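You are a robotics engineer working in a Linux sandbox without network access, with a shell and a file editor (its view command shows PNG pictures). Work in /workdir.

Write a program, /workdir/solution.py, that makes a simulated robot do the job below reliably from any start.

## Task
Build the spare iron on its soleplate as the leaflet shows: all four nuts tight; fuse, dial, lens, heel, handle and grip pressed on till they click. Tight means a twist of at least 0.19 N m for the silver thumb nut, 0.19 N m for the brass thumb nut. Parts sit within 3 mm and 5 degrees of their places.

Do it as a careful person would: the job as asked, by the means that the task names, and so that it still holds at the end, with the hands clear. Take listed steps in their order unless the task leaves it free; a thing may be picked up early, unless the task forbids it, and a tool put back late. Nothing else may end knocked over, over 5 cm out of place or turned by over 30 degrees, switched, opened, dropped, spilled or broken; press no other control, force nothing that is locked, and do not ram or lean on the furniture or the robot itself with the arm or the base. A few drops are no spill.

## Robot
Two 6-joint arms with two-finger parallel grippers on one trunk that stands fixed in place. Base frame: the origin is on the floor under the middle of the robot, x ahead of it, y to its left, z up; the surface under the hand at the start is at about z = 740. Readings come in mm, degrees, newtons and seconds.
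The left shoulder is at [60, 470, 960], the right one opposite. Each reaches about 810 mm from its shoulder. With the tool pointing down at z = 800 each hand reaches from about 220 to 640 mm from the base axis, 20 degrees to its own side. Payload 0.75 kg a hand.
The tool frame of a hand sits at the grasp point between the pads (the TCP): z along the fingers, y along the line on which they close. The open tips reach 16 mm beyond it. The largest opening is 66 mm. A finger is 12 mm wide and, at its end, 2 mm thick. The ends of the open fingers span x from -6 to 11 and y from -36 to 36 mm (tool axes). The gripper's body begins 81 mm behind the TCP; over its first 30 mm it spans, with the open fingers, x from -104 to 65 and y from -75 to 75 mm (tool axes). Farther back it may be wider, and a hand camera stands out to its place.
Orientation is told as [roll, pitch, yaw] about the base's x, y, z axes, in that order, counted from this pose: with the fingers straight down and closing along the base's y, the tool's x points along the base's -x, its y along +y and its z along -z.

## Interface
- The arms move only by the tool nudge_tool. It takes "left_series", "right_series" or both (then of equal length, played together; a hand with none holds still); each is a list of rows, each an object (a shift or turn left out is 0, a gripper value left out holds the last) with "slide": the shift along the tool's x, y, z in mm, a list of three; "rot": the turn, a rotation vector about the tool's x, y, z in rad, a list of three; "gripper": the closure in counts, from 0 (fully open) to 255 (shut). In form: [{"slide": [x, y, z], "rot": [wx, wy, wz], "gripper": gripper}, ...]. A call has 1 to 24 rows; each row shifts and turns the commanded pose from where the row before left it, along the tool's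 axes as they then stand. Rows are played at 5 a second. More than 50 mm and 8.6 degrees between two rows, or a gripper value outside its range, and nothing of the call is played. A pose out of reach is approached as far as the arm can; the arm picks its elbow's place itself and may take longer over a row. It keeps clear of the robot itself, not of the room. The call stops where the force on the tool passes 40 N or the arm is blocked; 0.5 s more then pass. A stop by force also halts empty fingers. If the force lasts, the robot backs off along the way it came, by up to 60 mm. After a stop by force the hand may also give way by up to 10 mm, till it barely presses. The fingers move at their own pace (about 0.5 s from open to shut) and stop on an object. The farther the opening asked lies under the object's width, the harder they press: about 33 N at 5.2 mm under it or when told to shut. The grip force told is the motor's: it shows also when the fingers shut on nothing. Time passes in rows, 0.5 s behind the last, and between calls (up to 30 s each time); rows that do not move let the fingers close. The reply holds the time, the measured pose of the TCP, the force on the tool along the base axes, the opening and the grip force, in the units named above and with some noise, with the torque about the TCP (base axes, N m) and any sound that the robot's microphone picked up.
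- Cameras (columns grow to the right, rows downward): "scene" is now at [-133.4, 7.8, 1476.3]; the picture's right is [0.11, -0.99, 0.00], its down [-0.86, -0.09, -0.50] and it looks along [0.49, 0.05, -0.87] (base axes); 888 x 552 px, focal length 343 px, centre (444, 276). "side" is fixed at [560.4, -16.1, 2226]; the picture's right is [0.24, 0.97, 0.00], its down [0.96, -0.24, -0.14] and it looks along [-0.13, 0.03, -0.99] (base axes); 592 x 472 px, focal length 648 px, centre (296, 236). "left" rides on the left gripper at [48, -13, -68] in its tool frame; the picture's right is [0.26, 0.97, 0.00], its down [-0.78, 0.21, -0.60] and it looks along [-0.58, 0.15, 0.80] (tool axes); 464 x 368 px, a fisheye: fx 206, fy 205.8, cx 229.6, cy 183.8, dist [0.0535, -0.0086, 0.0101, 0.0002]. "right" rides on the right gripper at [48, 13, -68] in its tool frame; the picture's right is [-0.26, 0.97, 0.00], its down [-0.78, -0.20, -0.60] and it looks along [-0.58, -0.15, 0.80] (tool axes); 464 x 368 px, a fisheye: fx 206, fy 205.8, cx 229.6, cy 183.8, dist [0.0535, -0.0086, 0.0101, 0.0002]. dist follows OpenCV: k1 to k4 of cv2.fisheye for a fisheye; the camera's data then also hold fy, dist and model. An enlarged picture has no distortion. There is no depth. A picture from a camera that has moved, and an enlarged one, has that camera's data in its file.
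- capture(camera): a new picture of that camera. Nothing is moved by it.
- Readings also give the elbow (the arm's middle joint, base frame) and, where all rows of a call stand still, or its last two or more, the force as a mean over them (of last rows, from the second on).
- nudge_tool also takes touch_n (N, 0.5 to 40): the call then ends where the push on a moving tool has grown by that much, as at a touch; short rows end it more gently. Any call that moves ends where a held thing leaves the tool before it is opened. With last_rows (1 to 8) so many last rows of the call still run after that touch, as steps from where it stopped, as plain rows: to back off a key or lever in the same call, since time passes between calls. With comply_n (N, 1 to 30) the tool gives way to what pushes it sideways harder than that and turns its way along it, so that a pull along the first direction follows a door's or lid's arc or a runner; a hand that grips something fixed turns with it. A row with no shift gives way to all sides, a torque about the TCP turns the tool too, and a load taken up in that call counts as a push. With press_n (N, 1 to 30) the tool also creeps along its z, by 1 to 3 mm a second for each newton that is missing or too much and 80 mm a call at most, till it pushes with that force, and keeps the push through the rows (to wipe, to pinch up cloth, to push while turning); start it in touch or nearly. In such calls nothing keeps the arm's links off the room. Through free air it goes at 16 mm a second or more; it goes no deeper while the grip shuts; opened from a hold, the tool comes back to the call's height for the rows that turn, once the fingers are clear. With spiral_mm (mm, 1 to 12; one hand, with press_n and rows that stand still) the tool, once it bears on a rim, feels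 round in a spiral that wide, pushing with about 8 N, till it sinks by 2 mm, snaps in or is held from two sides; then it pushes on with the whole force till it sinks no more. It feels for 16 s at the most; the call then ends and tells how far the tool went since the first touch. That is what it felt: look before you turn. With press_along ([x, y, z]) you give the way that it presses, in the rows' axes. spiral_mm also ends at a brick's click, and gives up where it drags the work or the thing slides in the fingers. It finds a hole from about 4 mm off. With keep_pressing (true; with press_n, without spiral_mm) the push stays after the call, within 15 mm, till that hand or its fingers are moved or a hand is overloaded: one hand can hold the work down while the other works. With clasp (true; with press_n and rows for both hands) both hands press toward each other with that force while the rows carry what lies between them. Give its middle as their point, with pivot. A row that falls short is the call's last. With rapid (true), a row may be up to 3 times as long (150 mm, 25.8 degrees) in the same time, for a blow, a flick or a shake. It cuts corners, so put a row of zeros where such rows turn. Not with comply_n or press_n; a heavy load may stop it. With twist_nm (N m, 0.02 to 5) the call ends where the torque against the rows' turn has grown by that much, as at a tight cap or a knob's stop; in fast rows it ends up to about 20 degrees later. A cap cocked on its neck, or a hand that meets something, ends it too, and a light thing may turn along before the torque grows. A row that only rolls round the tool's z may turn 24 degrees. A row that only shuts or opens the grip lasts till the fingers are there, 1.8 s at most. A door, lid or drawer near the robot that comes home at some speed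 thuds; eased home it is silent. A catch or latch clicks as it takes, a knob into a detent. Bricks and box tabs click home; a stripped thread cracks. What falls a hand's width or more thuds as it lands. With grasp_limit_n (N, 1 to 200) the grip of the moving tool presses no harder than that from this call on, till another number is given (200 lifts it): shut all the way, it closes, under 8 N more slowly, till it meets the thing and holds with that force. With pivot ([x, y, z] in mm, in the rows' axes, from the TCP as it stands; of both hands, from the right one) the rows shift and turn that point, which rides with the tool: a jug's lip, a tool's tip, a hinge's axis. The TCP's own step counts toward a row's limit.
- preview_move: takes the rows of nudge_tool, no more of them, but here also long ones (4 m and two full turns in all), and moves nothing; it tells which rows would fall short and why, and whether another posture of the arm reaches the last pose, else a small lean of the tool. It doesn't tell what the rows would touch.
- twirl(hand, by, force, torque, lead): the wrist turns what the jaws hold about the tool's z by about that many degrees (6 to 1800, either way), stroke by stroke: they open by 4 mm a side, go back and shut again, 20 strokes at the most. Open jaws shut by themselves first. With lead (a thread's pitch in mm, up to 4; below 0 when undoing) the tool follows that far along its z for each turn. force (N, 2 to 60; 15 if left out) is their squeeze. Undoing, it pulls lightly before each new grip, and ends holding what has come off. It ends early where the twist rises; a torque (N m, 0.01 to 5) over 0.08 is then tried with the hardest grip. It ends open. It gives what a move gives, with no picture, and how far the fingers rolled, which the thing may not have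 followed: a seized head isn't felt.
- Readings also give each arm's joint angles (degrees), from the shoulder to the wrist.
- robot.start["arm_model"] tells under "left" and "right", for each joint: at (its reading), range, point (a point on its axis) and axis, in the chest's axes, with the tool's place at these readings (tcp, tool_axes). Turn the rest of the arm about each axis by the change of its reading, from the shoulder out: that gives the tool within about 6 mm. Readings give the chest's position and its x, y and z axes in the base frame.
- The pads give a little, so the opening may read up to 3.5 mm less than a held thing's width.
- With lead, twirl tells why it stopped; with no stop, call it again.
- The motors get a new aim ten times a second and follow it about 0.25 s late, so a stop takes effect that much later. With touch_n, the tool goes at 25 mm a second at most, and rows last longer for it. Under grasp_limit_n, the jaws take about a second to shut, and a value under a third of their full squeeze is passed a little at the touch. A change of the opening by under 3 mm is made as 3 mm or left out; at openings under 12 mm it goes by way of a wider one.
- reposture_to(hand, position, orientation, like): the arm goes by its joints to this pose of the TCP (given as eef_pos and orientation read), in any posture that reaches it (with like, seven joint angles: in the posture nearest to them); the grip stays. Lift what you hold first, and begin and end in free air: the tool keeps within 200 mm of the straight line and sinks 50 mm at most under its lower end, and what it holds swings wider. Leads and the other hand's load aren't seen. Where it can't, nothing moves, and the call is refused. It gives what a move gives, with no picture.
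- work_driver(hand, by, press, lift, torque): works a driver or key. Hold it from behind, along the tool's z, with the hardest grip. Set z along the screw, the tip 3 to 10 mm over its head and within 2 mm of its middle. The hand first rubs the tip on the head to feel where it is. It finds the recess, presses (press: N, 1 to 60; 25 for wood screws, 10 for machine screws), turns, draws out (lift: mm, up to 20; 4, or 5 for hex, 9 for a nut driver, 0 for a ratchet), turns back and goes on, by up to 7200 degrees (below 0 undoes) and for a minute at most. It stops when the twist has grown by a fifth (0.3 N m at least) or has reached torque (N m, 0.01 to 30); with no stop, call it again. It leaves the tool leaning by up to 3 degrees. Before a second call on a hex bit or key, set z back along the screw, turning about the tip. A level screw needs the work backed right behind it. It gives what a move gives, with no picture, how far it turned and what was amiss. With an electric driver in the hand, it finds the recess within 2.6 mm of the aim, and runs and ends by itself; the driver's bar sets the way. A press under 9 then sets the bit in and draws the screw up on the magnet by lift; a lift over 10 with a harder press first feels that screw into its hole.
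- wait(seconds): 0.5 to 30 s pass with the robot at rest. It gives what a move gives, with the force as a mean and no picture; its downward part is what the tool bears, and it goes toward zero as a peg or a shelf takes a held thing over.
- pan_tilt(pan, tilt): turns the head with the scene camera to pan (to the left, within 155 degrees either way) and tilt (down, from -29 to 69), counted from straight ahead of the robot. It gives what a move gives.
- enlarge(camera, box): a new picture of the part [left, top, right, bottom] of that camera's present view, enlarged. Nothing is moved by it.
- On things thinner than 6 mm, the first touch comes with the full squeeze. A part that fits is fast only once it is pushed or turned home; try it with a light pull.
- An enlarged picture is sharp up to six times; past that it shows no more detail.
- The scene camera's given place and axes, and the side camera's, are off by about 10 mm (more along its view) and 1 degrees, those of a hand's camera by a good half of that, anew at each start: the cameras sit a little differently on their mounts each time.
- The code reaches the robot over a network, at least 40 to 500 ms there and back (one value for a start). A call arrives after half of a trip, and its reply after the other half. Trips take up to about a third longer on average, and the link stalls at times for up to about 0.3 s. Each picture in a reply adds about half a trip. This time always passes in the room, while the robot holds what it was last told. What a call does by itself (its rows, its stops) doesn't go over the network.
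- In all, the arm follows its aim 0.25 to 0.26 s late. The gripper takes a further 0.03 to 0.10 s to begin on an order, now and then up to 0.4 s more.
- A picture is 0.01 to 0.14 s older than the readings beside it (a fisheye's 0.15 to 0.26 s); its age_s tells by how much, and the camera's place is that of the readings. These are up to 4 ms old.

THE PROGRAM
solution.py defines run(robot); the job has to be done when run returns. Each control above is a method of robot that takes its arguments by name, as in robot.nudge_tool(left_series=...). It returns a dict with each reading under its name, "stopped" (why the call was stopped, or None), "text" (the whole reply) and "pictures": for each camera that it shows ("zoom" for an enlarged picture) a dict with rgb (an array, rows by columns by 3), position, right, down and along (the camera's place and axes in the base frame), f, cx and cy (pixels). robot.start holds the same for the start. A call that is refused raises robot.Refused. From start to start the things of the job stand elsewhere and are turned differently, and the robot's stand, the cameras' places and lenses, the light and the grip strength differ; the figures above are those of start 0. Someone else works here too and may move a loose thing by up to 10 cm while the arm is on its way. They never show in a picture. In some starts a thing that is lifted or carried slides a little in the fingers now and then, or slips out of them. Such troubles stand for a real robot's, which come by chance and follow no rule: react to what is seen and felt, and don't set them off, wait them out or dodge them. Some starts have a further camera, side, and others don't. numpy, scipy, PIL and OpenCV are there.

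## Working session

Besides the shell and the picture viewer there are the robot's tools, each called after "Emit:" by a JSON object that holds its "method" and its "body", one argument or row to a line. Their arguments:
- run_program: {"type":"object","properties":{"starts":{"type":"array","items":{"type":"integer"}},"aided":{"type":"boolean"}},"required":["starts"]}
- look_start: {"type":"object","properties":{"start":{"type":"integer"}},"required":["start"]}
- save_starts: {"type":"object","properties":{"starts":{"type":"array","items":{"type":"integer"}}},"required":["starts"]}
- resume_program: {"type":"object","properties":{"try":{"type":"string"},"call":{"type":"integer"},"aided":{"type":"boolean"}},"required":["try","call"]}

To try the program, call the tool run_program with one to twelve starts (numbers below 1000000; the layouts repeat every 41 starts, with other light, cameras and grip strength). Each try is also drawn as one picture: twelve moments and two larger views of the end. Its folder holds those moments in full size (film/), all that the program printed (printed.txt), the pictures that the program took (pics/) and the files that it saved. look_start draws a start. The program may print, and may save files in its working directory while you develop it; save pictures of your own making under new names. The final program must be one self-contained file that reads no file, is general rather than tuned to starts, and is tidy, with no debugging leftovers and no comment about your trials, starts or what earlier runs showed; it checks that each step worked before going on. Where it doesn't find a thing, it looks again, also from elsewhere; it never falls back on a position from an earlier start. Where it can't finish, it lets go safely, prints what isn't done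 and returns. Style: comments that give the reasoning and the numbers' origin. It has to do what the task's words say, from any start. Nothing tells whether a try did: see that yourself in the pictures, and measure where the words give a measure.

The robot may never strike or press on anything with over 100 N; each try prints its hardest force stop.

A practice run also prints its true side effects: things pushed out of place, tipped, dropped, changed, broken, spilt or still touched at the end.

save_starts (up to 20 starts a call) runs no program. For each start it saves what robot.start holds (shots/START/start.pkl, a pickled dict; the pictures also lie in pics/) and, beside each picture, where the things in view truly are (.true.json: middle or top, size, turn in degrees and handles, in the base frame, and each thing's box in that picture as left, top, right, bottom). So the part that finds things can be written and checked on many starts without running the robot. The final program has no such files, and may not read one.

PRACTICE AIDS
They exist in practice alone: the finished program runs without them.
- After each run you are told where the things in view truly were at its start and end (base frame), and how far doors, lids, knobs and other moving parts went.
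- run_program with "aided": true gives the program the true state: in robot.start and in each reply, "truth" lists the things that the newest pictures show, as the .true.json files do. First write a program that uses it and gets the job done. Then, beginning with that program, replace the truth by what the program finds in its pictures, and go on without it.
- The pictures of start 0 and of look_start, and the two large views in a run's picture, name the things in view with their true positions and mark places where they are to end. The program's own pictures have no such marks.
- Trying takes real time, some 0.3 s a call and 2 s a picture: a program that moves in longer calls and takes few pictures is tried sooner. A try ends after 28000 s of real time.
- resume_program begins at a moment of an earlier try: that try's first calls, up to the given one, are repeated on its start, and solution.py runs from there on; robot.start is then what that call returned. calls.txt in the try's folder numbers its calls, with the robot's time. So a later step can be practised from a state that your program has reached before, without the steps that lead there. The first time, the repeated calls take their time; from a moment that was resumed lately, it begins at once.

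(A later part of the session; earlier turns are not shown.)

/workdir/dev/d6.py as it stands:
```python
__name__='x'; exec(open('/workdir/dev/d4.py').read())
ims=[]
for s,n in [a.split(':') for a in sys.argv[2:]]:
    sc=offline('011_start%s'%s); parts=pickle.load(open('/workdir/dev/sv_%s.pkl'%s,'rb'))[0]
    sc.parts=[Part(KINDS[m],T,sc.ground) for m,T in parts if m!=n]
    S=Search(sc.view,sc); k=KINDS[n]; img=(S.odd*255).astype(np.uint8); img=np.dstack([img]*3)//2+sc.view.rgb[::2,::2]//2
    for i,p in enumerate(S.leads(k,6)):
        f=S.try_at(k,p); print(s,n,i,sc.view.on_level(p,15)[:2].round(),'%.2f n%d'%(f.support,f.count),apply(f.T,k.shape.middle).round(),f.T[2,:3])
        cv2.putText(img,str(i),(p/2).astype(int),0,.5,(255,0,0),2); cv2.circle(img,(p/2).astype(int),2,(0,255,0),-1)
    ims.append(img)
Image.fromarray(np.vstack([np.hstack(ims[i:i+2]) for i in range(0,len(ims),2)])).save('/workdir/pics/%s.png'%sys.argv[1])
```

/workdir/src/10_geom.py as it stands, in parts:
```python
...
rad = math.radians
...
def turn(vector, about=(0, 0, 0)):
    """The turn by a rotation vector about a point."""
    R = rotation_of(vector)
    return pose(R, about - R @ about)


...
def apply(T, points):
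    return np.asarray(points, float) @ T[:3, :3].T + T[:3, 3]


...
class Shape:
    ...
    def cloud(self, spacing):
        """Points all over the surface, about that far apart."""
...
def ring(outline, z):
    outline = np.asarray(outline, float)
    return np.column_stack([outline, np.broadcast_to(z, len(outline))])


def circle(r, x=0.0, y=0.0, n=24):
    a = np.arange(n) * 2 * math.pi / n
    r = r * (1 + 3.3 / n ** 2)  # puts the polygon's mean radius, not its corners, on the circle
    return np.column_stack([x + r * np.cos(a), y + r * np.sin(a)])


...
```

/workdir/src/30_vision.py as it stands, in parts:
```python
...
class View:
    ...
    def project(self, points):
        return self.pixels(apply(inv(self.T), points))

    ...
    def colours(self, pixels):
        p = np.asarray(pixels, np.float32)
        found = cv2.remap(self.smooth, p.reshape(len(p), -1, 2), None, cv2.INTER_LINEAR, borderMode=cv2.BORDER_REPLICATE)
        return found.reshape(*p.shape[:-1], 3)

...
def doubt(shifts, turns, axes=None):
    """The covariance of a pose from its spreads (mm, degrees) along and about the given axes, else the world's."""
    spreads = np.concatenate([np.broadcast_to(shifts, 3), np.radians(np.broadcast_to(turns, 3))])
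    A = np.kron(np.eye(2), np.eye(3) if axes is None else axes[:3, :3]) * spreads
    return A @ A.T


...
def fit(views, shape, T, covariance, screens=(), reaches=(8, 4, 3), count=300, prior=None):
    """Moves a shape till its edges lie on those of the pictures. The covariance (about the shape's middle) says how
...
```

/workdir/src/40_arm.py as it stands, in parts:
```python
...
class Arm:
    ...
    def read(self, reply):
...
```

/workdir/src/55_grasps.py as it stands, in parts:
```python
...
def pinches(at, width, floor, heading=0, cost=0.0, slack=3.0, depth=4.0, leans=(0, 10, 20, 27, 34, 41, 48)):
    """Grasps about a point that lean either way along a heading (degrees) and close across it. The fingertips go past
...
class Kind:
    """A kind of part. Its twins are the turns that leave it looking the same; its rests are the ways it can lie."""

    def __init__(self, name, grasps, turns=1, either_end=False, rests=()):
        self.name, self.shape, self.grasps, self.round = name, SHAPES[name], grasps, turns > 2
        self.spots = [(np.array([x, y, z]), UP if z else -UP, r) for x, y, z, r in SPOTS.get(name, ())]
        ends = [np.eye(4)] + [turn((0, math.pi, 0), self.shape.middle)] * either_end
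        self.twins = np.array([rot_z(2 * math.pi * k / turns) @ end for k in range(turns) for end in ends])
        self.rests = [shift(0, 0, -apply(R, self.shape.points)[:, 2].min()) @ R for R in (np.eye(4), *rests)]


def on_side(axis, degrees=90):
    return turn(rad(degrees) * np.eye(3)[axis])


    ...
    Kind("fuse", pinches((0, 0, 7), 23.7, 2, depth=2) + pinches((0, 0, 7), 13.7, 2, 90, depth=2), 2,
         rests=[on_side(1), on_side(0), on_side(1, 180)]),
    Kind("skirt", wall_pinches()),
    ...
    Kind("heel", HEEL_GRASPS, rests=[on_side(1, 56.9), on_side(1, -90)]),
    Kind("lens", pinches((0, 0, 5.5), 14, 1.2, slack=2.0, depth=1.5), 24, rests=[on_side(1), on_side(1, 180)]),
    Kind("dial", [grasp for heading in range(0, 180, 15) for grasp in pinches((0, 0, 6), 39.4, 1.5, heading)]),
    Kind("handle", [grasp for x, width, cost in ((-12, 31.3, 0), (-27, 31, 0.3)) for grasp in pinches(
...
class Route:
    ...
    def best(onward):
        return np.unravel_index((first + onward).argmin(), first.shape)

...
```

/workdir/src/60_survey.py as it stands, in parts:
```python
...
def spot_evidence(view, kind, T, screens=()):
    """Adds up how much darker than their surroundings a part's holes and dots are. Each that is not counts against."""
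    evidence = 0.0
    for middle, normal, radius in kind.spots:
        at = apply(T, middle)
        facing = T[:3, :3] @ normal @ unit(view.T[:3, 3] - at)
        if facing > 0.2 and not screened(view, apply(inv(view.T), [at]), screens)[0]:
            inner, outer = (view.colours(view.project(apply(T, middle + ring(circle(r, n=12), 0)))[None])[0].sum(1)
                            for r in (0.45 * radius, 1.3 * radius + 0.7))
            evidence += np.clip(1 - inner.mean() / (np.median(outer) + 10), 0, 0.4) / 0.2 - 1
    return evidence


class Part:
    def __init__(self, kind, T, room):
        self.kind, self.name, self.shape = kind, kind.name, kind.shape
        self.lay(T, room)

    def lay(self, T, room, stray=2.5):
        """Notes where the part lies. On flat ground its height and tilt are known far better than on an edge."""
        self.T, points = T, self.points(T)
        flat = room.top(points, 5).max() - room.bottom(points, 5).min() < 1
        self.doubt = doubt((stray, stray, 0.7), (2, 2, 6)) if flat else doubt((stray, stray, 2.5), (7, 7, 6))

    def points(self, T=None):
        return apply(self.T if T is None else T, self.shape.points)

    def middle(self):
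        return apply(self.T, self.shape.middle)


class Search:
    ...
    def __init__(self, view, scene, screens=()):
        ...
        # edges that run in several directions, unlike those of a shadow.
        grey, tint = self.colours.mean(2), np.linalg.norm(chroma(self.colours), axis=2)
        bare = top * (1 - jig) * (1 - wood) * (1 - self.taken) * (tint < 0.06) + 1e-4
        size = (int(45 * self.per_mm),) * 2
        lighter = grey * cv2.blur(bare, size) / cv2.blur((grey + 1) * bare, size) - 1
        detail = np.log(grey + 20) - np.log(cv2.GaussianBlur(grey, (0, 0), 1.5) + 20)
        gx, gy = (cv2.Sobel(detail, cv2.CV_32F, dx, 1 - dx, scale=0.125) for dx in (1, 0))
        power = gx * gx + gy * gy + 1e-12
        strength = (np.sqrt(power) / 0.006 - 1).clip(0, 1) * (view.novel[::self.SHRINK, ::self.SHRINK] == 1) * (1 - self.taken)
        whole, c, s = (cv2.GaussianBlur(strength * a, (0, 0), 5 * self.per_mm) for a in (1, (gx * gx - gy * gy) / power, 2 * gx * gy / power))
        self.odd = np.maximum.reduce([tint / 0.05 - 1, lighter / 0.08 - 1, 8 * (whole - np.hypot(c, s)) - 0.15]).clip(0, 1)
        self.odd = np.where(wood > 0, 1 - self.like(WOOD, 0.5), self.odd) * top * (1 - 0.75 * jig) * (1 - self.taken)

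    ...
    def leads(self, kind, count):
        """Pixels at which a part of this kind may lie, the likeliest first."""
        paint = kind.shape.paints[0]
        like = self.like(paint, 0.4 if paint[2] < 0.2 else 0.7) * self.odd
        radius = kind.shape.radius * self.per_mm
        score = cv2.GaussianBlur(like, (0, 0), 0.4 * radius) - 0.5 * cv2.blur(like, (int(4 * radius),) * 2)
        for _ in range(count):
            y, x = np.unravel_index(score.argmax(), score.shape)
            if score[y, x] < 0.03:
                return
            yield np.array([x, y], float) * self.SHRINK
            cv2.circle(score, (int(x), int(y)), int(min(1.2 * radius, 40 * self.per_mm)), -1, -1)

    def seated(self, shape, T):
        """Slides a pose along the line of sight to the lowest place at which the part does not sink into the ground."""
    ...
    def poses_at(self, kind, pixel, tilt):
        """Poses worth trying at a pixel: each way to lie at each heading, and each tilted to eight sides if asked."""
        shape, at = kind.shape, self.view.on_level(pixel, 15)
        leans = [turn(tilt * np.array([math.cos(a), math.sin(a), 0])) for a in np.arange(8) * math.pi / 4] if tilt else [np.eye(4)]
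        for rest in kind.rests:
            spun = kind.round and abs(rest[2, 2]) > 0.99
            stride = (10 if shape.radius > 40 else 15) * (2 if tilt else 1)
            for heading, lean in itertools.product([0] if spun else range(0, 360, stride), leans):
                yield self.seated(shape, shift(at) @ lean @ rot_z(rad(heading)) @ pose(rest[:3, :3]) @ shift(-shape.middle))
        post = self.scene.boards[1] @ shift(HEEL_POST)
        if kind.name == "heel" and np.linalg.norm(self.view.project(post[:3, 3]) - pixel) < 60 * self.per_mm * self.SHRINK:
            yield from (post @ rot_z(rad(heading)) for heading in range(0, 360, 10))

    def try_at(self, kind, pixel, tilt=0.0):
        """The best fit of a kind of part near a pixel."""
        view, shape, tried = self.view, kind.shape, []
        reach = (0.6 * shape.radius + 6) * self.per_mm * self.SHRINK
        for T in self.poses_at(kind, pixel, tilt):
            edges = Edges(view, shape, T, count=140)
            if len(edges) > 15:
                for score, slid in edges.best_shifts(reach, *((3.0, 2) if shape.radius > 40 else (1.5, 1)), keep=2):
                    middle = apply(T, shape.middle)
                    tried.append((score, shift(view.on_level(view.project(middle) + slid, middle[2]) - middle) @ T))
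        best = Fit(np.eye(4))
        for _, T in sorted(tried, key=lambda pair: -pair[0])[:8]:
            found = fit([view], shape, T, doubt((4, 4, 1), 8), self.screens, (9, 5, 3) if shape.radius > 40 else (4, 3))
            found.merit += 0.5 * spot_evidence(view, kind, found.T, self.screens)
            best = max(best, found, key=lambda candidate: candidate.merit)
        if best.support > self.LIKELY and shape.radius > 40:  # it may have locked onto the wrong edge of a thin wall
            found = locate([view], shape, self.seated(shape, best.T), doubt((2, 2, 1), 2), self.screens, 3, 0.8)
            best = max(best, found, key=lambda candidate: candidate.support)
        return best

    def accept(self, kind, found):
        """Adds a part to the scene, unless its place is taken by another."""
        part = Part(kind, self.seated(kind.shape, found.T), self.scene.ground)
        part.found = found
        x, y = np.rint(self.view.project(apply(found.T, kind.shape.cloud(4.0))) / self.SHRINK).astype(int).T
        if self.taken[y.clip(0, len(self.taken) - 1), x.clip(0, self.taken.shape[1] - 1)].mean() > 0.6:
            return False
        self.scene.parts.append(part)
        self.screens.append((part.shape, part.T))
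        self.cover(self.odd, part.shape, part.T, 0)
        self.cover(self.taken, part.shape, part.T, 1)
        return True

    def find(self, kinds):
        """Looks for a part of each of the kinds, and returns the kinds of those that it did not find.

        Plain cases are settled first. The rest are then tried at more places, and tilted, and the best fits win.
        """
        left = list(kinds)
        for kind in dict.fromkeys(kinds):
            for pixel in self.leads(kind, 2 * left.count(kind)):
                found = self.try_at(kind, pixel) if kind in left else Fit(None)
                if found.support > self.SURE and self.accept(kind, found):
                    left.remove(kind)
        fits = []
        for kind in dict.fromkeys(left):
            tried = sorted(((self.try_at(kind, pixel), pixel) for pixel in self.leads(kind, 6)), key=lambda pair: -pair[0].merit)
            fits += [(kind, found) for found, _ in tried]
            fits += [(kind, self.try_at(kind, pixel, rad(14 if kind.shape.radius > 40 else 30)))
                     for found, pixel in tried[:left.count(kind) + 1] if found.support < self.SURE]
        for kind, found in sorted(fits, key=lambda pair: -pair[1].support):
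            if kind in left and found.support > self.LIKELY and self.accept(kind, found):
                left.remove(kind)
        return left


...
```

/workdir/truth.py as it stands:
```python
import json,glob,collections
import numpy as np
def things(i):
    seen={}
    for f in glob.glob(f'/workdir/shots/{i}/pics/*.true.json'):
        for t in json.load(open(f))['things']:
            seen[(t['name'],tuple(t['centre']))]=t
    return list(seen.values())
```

View /workdir/pics/q6.png

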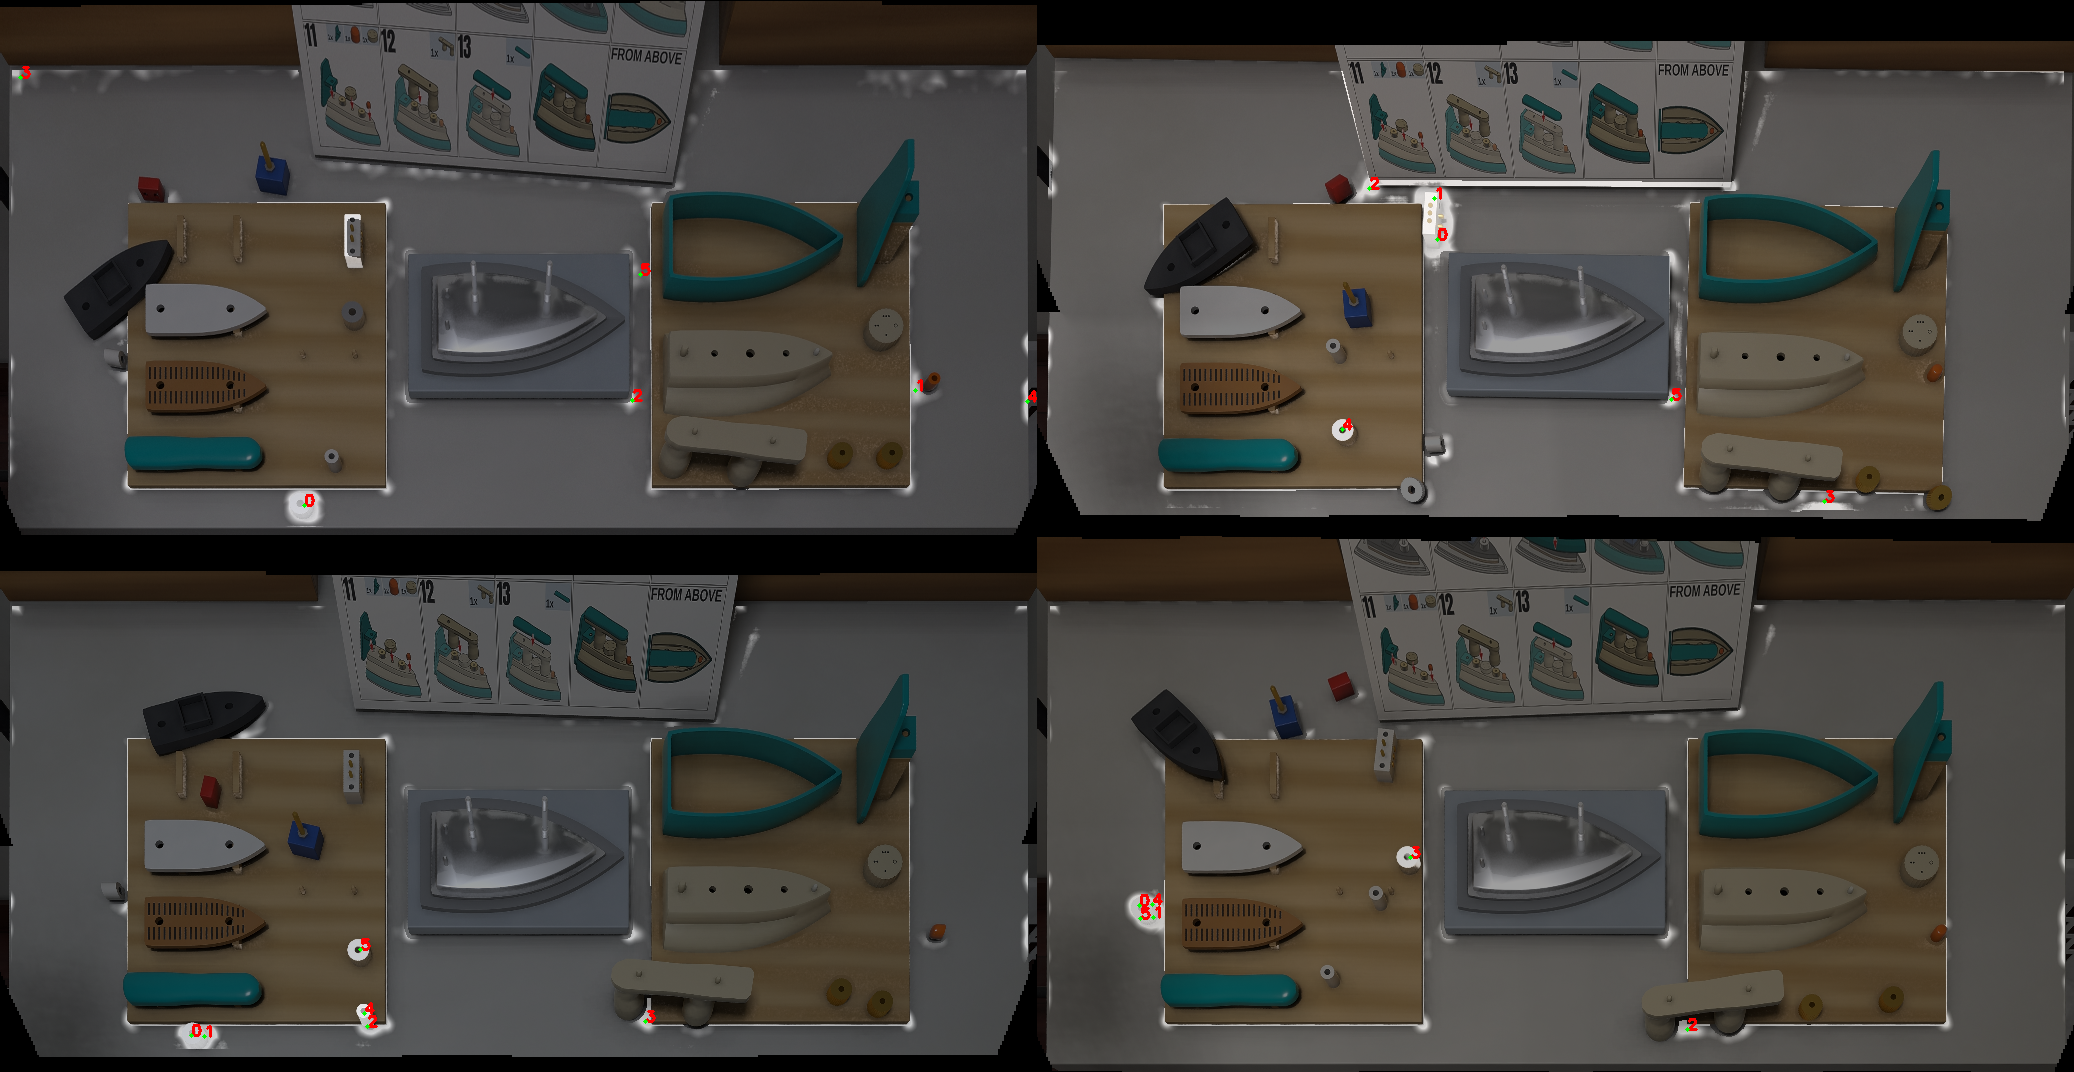

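```bash
cd /workdir && export OMP_NUM_THREADS=1 OPENBLAS_NUM_THREADS=1; python3 - <<'EOF'
p='/workdir/src/60_survey.py'; s=open(p).read()
s=s.replace("cv2.circle(score, (int(x), int(y)), int(min(1.2 * radius, 40 * self.per_mm)), -1, -1)","cv2.circle(score, (int(x), int(y)), int(min(radius + 9 * self.per_mm, 40 * self.per_mm)), -1, -1)")
a=s.index("        left = list(kinds)"); b=s.index("        for kind, found in sorted(fits")
s=s[:a]+'''        left, doubtful = list(kinds), []
        for kind in dict.fromkeys(kinds):
            for pixel in self.leads(kind, 6 + left.count(kind)):
                found = self.try_at(kind, pixel)
                if found.support > self.SURE and self.accept(kind, found):
                    left.remove(kind)
                    if kind not in left:
                        break
                else:
                    doubtful.append((kind, found, pixel))
        fits = []
        for kind in dict.fromkeys(left):
            tried = sorted((entry[1:] for entry in doubtful if entry[0] is kind and not self.is_taken(kind, entry[1].T)),
                           key=lambda entry: -entry[0].merit)
            fits += [(kind, found) for found, _ in tried]
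            fits += [(kind, self.try_at(kind, pixel, rad(14 if kind.shape.radius > 40 else 30)))
                     for _, pixel in tried[:left.count(kind) + 1]]
'''+s[b:]
a=s.index("    def accept("); b=s.index("        self.scene.parts.append(part)")
s=s[:a]+'''    def is_taken(self, kind, T):
        x, y = np.rint(self.view.project(apply(T, kind.shape.cloud(4.0))) / self.SHRINK).astype(int).T
        return self.taken[y.clip(0, len(self.taken) - 1), x.clip(0, self.taken.shape[1] - 1)].mean() > 0.7

    def accept(self, kind, found):
        """Adds a part to the scene, unless its place is taken by another."""
        if self.is_taken(kind, found.T):
            return False
        part = Part(kind, self.seated(kind.shape, found.T), self.scene.ground)
        part.found = found
'''+s[b:]
s=s.replace("Plain cases are settled first. The rest are then tried at more places, and tilted, and the best fits win.","Plain cases are settled first, in the order given. The rest are then tried tilted too, and the best fits win.")
open(p,'w').write(s)
EOF
python3 dev/d4.py 33 0 37 9 39 30 > /tmp/a.txt & python3 dev/d4.py 7 8 10 11 20 24 | grep -v ^start; wait; grep -v ^start /tmp/a.txt
```

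```text
   21.5s MISSING ['insulator'] skirt 0.81 grip 0.81 heel 0.79 eleme 0.76 press 0.58 handl 0.66 hood 0.63 therm 0.60 fuse 0.71 lens 0.66 brass 0.76 brass 0.81 dial 0.77 space 0.86 space 0.74 silve 0.64 silve 0.48 termi 0.40
   15.1s  [] skirt 0.77 grip 0.82 heel 0.69 eleme 0.79 press 0.80 insul 0.84 handl 0.70 hood 0.63 therm 0.70 fuse 0.73 lens 0.88 brass 0.82 brass 0.77 dial 0.82 silve 0.69 silve 0.71 space 0.81 space 0.77 termi 0.44
   9.0s  [] skirt 0.79 grip 0.83 heel 0.67 eleme 0.78 press 0.74 insul 0.84 handl 0.66 hood 0.63 therm 0.67 fuse 0.80 lens 0.84 brass 0.71 brass 0.79 dial 0.76 termi 0.73 silve 0.72 silve 0.67 space 0.71 space 0.75
   11.1s  [] skirt 0.81 grip 0.82 heel 0.72 eleme 0.80 press 0.75 insul 0.85 handl 0.68 hood 0.62 therm 0.66 fuse 0.69 lens 0.85 brass 0.80 brass 0.82 dial 0.80 termi 0.72 silve 0.77 silve 0.72 space 0.88 space 0.82
   9.5s  [] skirt 0.82 grip 0.84 heel 0.69 eleme 0.78 press 0.73 insul 0.82 handl 0.66 hood 0.64 therm 0.69 fuse 0.71 lens 0.83 brass 0.80 brass 0.82 dial 0.81 termi 0.69 silve 0.67 silve 0.69 space 0.79 space 0.72
   8.4s  [] skirt 0.77 grip 0.83 heel 0.65 eleme 0.78 press 0.74 insul 0.82 handl 0.70 hood 0.63 therm 0.65 fuse 0.73 lens 0.81 brass 0.70 brass 0.80 dial 0.77 termi 0.68 silve 0.74 silve 0.60 space 0.77 space 0.71
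   8.8s  [] skirt 0.79 grip 0.83 heel 0.66 eleme 0.78 press 0.74 insul 0.82 handl 0.69 hood 0.64 therm 0.67 fuse 0.63 lens 0.75 brass 0.80 brass 0.81 dial 0.82 termi 0.70 silve 0.75 silve 0.69 space 0.78 space 0.67
   8.3s  [] skirt 0.80 grip 0.84 heel 0.68 eleme 0.77 press 0.65 insul 0.83 handl 0.71 hood 0.62 therm 0.63 fuse 0.83 lens 0.63 brass 0.72 brass 0.80 dial 0.81 termi 0.67 silve 0.73 silve 0.70 space 0.75 space 0.75
   9.9s  [] skirt 0.80 grip 0.83 heel 0.67 eleme 0.78 press 0.71 insul 0.81 handl 0.68 hood 0.64 therm 0.68 fuse 0.66 lens 0.70 brass 0.68 brass 0.80 dial 0.75 termi 0.58 space 0.72 space 0.61 silve 0.42 silve 0.42
   11.9s  [] skirt 0.80 grip 0.83 heel 0.68 eleme 0.79 press 0.74 insul 0.83 handl 0.70 hood 0.62 therm 0.58 fuse 0.80 lens 0.84 brass 0.76 brass 0.80 termi 0.75 silve 0.59 space 0.69 space 0.81 silve 0.42 dial 0.40
   8.9s  [] skirt 0.80 grip 0.83 heel 0.67 eleme 0.78 press 0.73 insul 0.84 handl 0.66 hood 0.61 therm 0.68 fuse 0.66 lens 0.74 brass 0.68 brass 0.80 dial 0.82 termi 0.72 silve 0.72 silve 0.66 space 0.80 space 0.80
   9.2s  [] skirt 0.81 grip 0.83 heel 0.68 eleme 0.77 press 0.75 insul 0.82 handl 0.72 hood 0.65 therm 0.66 fuse 0.62 lens 0.83 brass 0.62 brass 0.68 dial 0.82 termi 0.64 silve 0.61 silve 0.68 space 0.71 space 0.74
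```

```bash
cd /workdir && export OMP_NUM_THREADS=1 OPENBLAS_NUM_THREADS=1; python3 dev/d6.py q6 "7:insulator" "8:terminal block" "37:silver nut" "9:dial" | cut -c1-70
```

```text
7 insulator 0 [461. 247.] 0.00 n0 [1. 0. 2.] [0. 0. 1.]
7 insulator 1 [499. 243.] 0.00 n0 [1. 0. 2.] [0. 0. 1.]
7 insulator 2 [422. 246.] 0.00 n0 [1. 0. 2.] [0. 0. 1.]
7 insulator 3 [-497.  257.] 0.00 n0 [1. 0. 2.] [0. 0. 1.]
7 insulator 4 [477. 211.] 0.00 n0 [1. 0. 2.] [0. 0. 1.]
7 insulator 5 [-537.  255.] 0.00 n0 [1. 0. 2.] [0. 0. 1.]
8 terminal block 0 [469. 272.] 0.28 n227 [497. 289.   9.] [-1.   -0.01
8 terminal block 1 [551. 273.] 0.30 n228 [557. 289.   9.] [-1.   -0.04
8 terminal block 2 [-513.  271.] 0.27 n226 [-504.  289.    9.] [-1.   
8 terminal block 3 [419. 277.] 0.22 n226 [439. 289.   9.] [-1.    0.  
8 terminal block 4 [-565.  277.] 0.24 n227 [-558.  289.    9.] [-1.   
8 terminal block 5 [-205.  156.] 0.28 n235 [-218.  161.   32.] [-0.08 
37 silver nut 0 [-470.  -50.] 0.31 n143 [-467.  -40.   12.] [-1.   -0.
37 silver nut 1 [-141.   58.] 0.26 n129 [-131.   51.   12.] [-1.   -0.
37 silver nut 2 [-574.  282.] 0.22 n147 [-589.  287.   12.] [-1.    0.
37 silver nut 3 [435. 276.] 0.00 n0 [0. 0. 6.] [0. 0. 1.]
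37 silver nut 4 [460.  42.] 0.32 n141 [475.  57.  12.] [-0.99 -0.    0
37 silver nut 5 [-218.  152.] 0.26 n139 [-220.  172.   13.] [-1.   -0.
9 dial 0 [460. -42.] 0.00 n0 [0. 0. 6.] [0. 0. 1.]
9 dial 1 [226. 281.] 0.00 n0 [0. 0. 6.] [0. 0. 1.]
9 dial 2 [494. 280.] 0.00 n0 [0. 0. 6.] [0. 0. 1.]
9 dial 3 [547. 280.] 0.00 n0 [0. 0. 6.] [0. 0. 1.]
9 dial 4 [-220.  162.] 0.00 n0 [0. 0. 6.] [0. 0. 1.]
9 dial 5 [-569.  281.] 0.00 n0 [0. 0. 6.] [0. 0. 1.]
```

View /workdir/pics/q6.png

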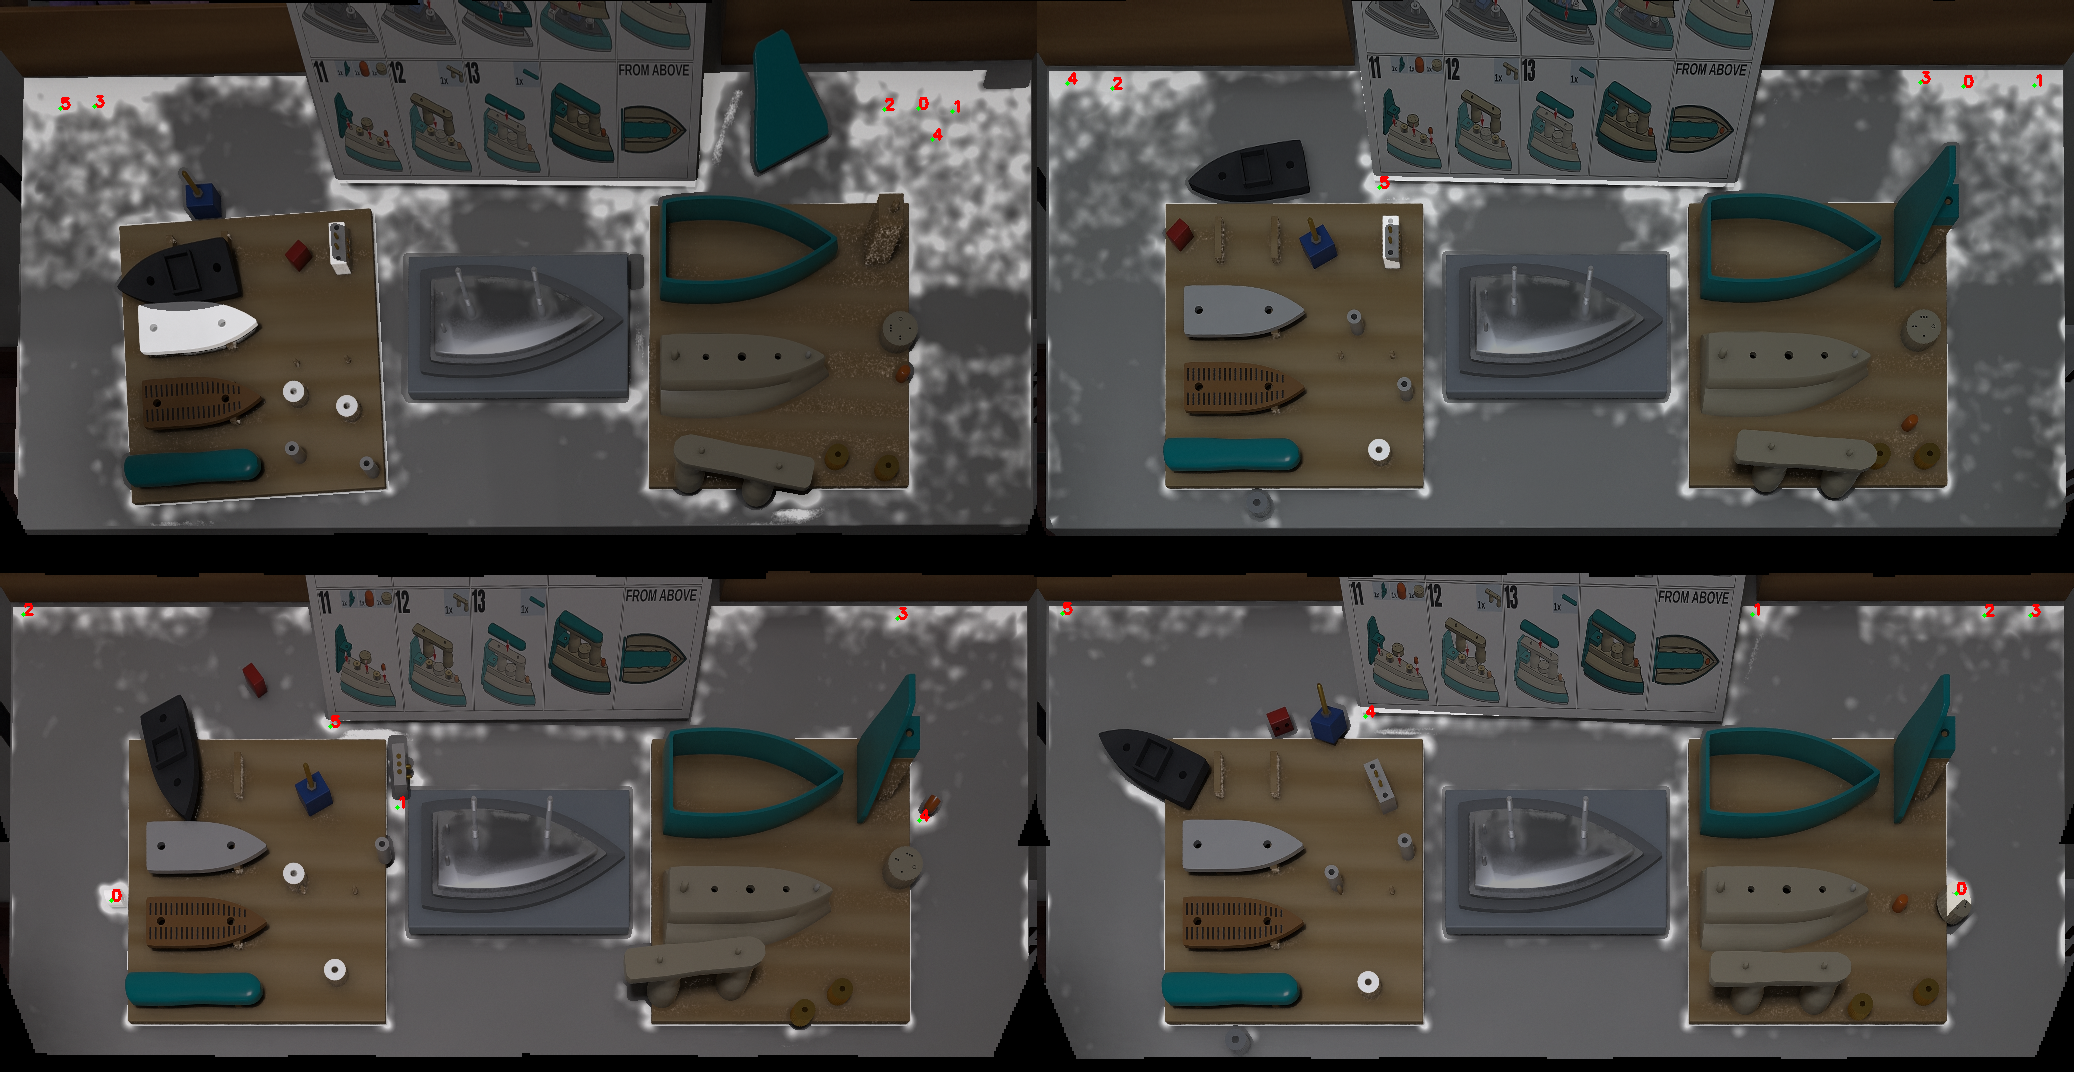

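```bash
cd /workdir && export OMP_NUM_THREADS=1 OPENBLAS_NUM_THREADS=1; python3 - <<'EOF'
p='/workdir/src/60_survey.py'; s=open(p).read()
s=s.replace('''        strength = (np.sqrt(power) / 0.006 - 1).clip(0, 1) * (view.novel''','''        grain = cv2.medianBlur((np.sqrt(power) * 5000).clip(0, 255).astype(np.uint8), 51) / 5000
        strength = (np.sqrt(power) / (0.003 + 2.5 * grain) - 1).clip(0, 1) * (view.novel''')
s=s.replace("self.odd = np.maximum.reduce([tint / 0.05 - 1, lighter / 0.08 - 1, 8 * (whole - np.hypot(c, s)) - 0.15]).clip(0, 1)",
"self.odd = np.maximum.reduce([tint / 0.05 - 1, lighter / 0.08 - 1, np.minimum(4 * (whole - np.hypot(c, s)), 0.7)]).clip(0, 1)")
s=s.replace('''        for rest in kind.rests:
            spun = kind.round and abs(rest[2, 2]) > 0.99
            stride = (10 if shape.radius > 40 else 15) * (2 if tilt else 1)
''','''        for rest in kind.rests[:1] if tilt else kind.rests:
            spun = (kind.round or len(kind.doubles) > 4) and abs(rest[2, 2]) > 0.99
            stride = (10 if shape.radius > 40 else 15) * (2 if tilt else 1)
''')
s=s.replace('''        leans = [turn(tilt * np.array([math.cos(a), math.sin(a), 0])) for a in np.arange(8) * math.pi / 4] if tilt else [np.eye(4)]
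''','''        leans = [turn(rad(angle) * np.array([math.cos(a), math.sin(a), 0])) for a in np.arange(8) * math.pi / 4
                 for angle in ((14,) if shape.radius > 25 else (20, 40))] if tilt else [np.eye(4)]
''')
s=s.replace("def try_at(self, kind, pixel, tilt=0.0):","def try_at(self, kind, pixel, tilt=False):")
s=s.replace("self.try_at(kind, pixel, rad(14 if kind.shape.radius > 40 else 30))","self.try_at(kind, pixel, tilt=True)")
s=s.replace('''            found.merit += 0.5 * spot_evidence(view, kind, found.T, self.screens)
''','')
s=s.replace('''            best = max(best, found, key=lambda candidate: candidate.support)
        return best
''','''            best = max(best, found, key=lambda candidate: candidate.support)
        return tell_apart([view], kind, best, self.screens) if best.support > self.LIKELY else best
''')
s=s.replace('''class Part:''','''def tell_apart(views, kind, found, screens):
    """Chooses by the part's spots between a fitted pose and its doubles, whose outlines are alike."""
    if not kind.doubles:
        return found

    def evidence(T):
        return sum(spot_evidence(view, kind, T, screens) for view in views)

    fits = []
    for T in sorted((found.T @ double for double in kind.doubles), key=evidence, reverse=True)[:4]:
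        fits.append(fit(views, kind.shape, T, doubt(1.5, 3), screens, (4, 3)))
        fits[-1].merit += evidence(fits[-1].T)
    return max(fits, key=lambda candidate: candidate.merit)


class Part:''')
s=s.replace('''            inner, outer = (view.colours(view.project(apply(T, middle + ring(circle(r, n=12), 0)))[None])[0].sum(1)
                            for r in (0.45 * radius, 1.3 * radius + 0.7))
''','''            inner, outer = (view.colours(view.project(apply(T, middle + ring(circle(r, n=12), 0)))[None])[0].sum(1)
                            for r in (0.45 * radius, 1.3 * radius + 1))
''')
open(p,'w').write(s)
p='/workdir/src/55_grasps.py'; s=open(p).read()
s=s.replace('''    """A kind of part. Its twins are the turns that leave it looking the same; its rests are the ways it can lie."""

    def __init__(self, name, grasps, turns=1, either_end=False, rests=()):
''','''    """A kind of part. Its twins are the turns that leave it the same, its doubles those that leave its outline much
    the same, and its rests are the ways it can lie."""

    def __init__(self, name, grasps, turns=1, either_end=False, rests=(), doubles=()):
''')
s=s.replace('''        ends = [np.eye(4)] +''','''        self.doubles = [turn(np.radians(double), self.shape.middle) for double in doubles]
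        ends = [np.eye(4)] +''')
s=s.replace("rests=[on_side(1), on_side(0), on_side(1, 180)]),","rests=[on_side(1), on_side(0), on_side(1, 180)], doubles=[(0, angle, 0) for angle in (0, 90, 180, 270)]),")
s=s.replace("24, rests=[on_side(1), on_side(1, 180)]),","24, rests=[on_side(1), on_side(1, 180)],\n         doubles=[(0, 0, 0), (0, 180, 0)]),")
s=s.replace("for grasp in pinches((0, 0, 6), 39.4, 1.5, heading)]),","for grasp in pinches((0, 0, 6), 39.4, 1.5, heading)],\n         doubles=[(0, 0, angle) for angle in range(0, 360, 4)]),")
open(p,'w').write(s)
EOF
python3 dev/d4.py 33 0 37 9 39 30 > /tmp/a.txt & python3 dev/d4.py 7 8 10 11 20 24 | grep -v ^start; wait; grep -v ^start /tmp/a.txt
```

```text
   14.0s  [] skirt 0.81 grip 0.81 heel 0.79 eleme 0.76 press 0.58 insul 0.82 handl 0.66 hood 0.63 therm 0.60 fuse 0.70 lens 0.67 brass 0.76 brass 0.81 dial 0.77 termi 0.69 silve 0.70 silve 0.67 space 0.86 space 0.74
   11.3s  [] skirt 0.80 grip 0.82 heel 0.69 eleme 0.79 press 0.80 insul 0.84 handl 0.70 hood 0.63 therm 0.70 fuse 0.72 lens 0.88 brass 0.82 brass 0.77 dial 0.82 termi 0.76 silve 0.70 silve 0.71 space 0.81 space 0.77
   10.9s  [] skirt 0.79 grip 0.83 heel 0.67 eleme 0.78 press 0.74 insul 0.84 handl 0.66 hood 0.63 therm 0.67 fuse 0.79 lens 0.85 brass 0.71 brass 0.79 dial 0.76 termi 0.73 silve 0.72 silve 0.67 space 0.71 space 0.75
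   13.1s MISSING ['handle'] skirt 0.81 grip 0.82 heel 0.72 eleme 0.80 press 0.75 insul 0.85 hood 0.62 therm 0.66 fuse 0.69 lens 0.85 brass 0.80 brass 0.82 dial 0.81 termi 0.72 silve 0.72 silve 0.77 space 0.86 space 0.82
   11.6s  [] skirt 0.82 grip 0.84 heel 0.69 eleme 0.78 press 0.73 insul 0.82 handl 0.67 hood 0.64 therm 0.69 fuse 0.71 lens 0.83 brass 0.80 brass 0.82 dial 0.81 termi 0.69 silve 0.69 silve 0.68 space 0.79 space 0.72
   10.9s  [] skirt 0.77 grip 0.83 heel 0.65 eleme 0.78 press 0.74 insul 0.82 handl 0.70 hood 0.63 therm 0.65 fuse 0.73 lens 0.82 brass 0.70 brass 0.80 dial 0.80 termi 0.68 silve 0.62 silve 0.74 space 0.77 space 0.71
   10.3s  [] skirt 0.79 grip 0.83 heel 0.66 eleme 0.78 press 0.74 insul 0.82 handl 0.69 hood 0.64 therm 0.67 fuse 0.63 lens 0.75 brass 0.80 brass 0.81 dial 0.82 termi 0.70 silve 0.69 silve 0.75 space 0.78 space 0.67
   11.3s  [] skirt 0.80 grip 0.84 heel 0.68 eleme 0.77 press 0.65 insul 0.83 handl 0.70 hood 0.62 therm 0.63 fuse 0.84 lens 0.57 brass 0.72 brass 0.80 dial 0.81 termi 0.67 silve 0.70 silve 0.73 space 0.75 space 0.75
   11.2s  [] skirt 0.78 grip 0.83 heel 0.67 eleme 0.78 press 0.71 insul 0.81 handl 0.68 hood 0.64 therm 0.68 fuse 0.66 lens 0.70 brass 0.68 brass 0.80 dial 0.75 termi 0.74 silve 0.65 silve 0.68 space 0.71 space 0.75
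   10.5s  [] skirt 0.80 grip 0.83 heel 0.68 eleme 0.79 press 0.74 insul 0.83 handl 0.70 hood 0.62 therm 0.58 fuse 0.80 lens 0.85 brass 0.76 brass 0.80 termi 0.75 silve 0.67 silve 0.59 space 0.69 space 0.81 dial 0.73
   12.4s  [] skirt 0.80 grip 0.83 heel 0.67 eleme 0.78 press 0.73 insul 0.84 handl 0.66 hood 0.61 therm 0.68 fuse 0.66 lens 0.73 brass 0.68 brass 0.80 dial 0.82 termi 0.72 silve 0.72 silve 0.66 space 0.80 space 0.80
   12.1s  [] skirt 0.81 grip 0.83 heel 0.68 eleme 0.77 press 0.75 insul 0.82 handl 0.72 hood 0.65 therm 0.66 fuse 0.65 lens 0.83 brass 0.62 brass 0.68 dial 0.82 termi 0.64 silve 0.62 silve 0.68 space 0.71 space 0.74
```

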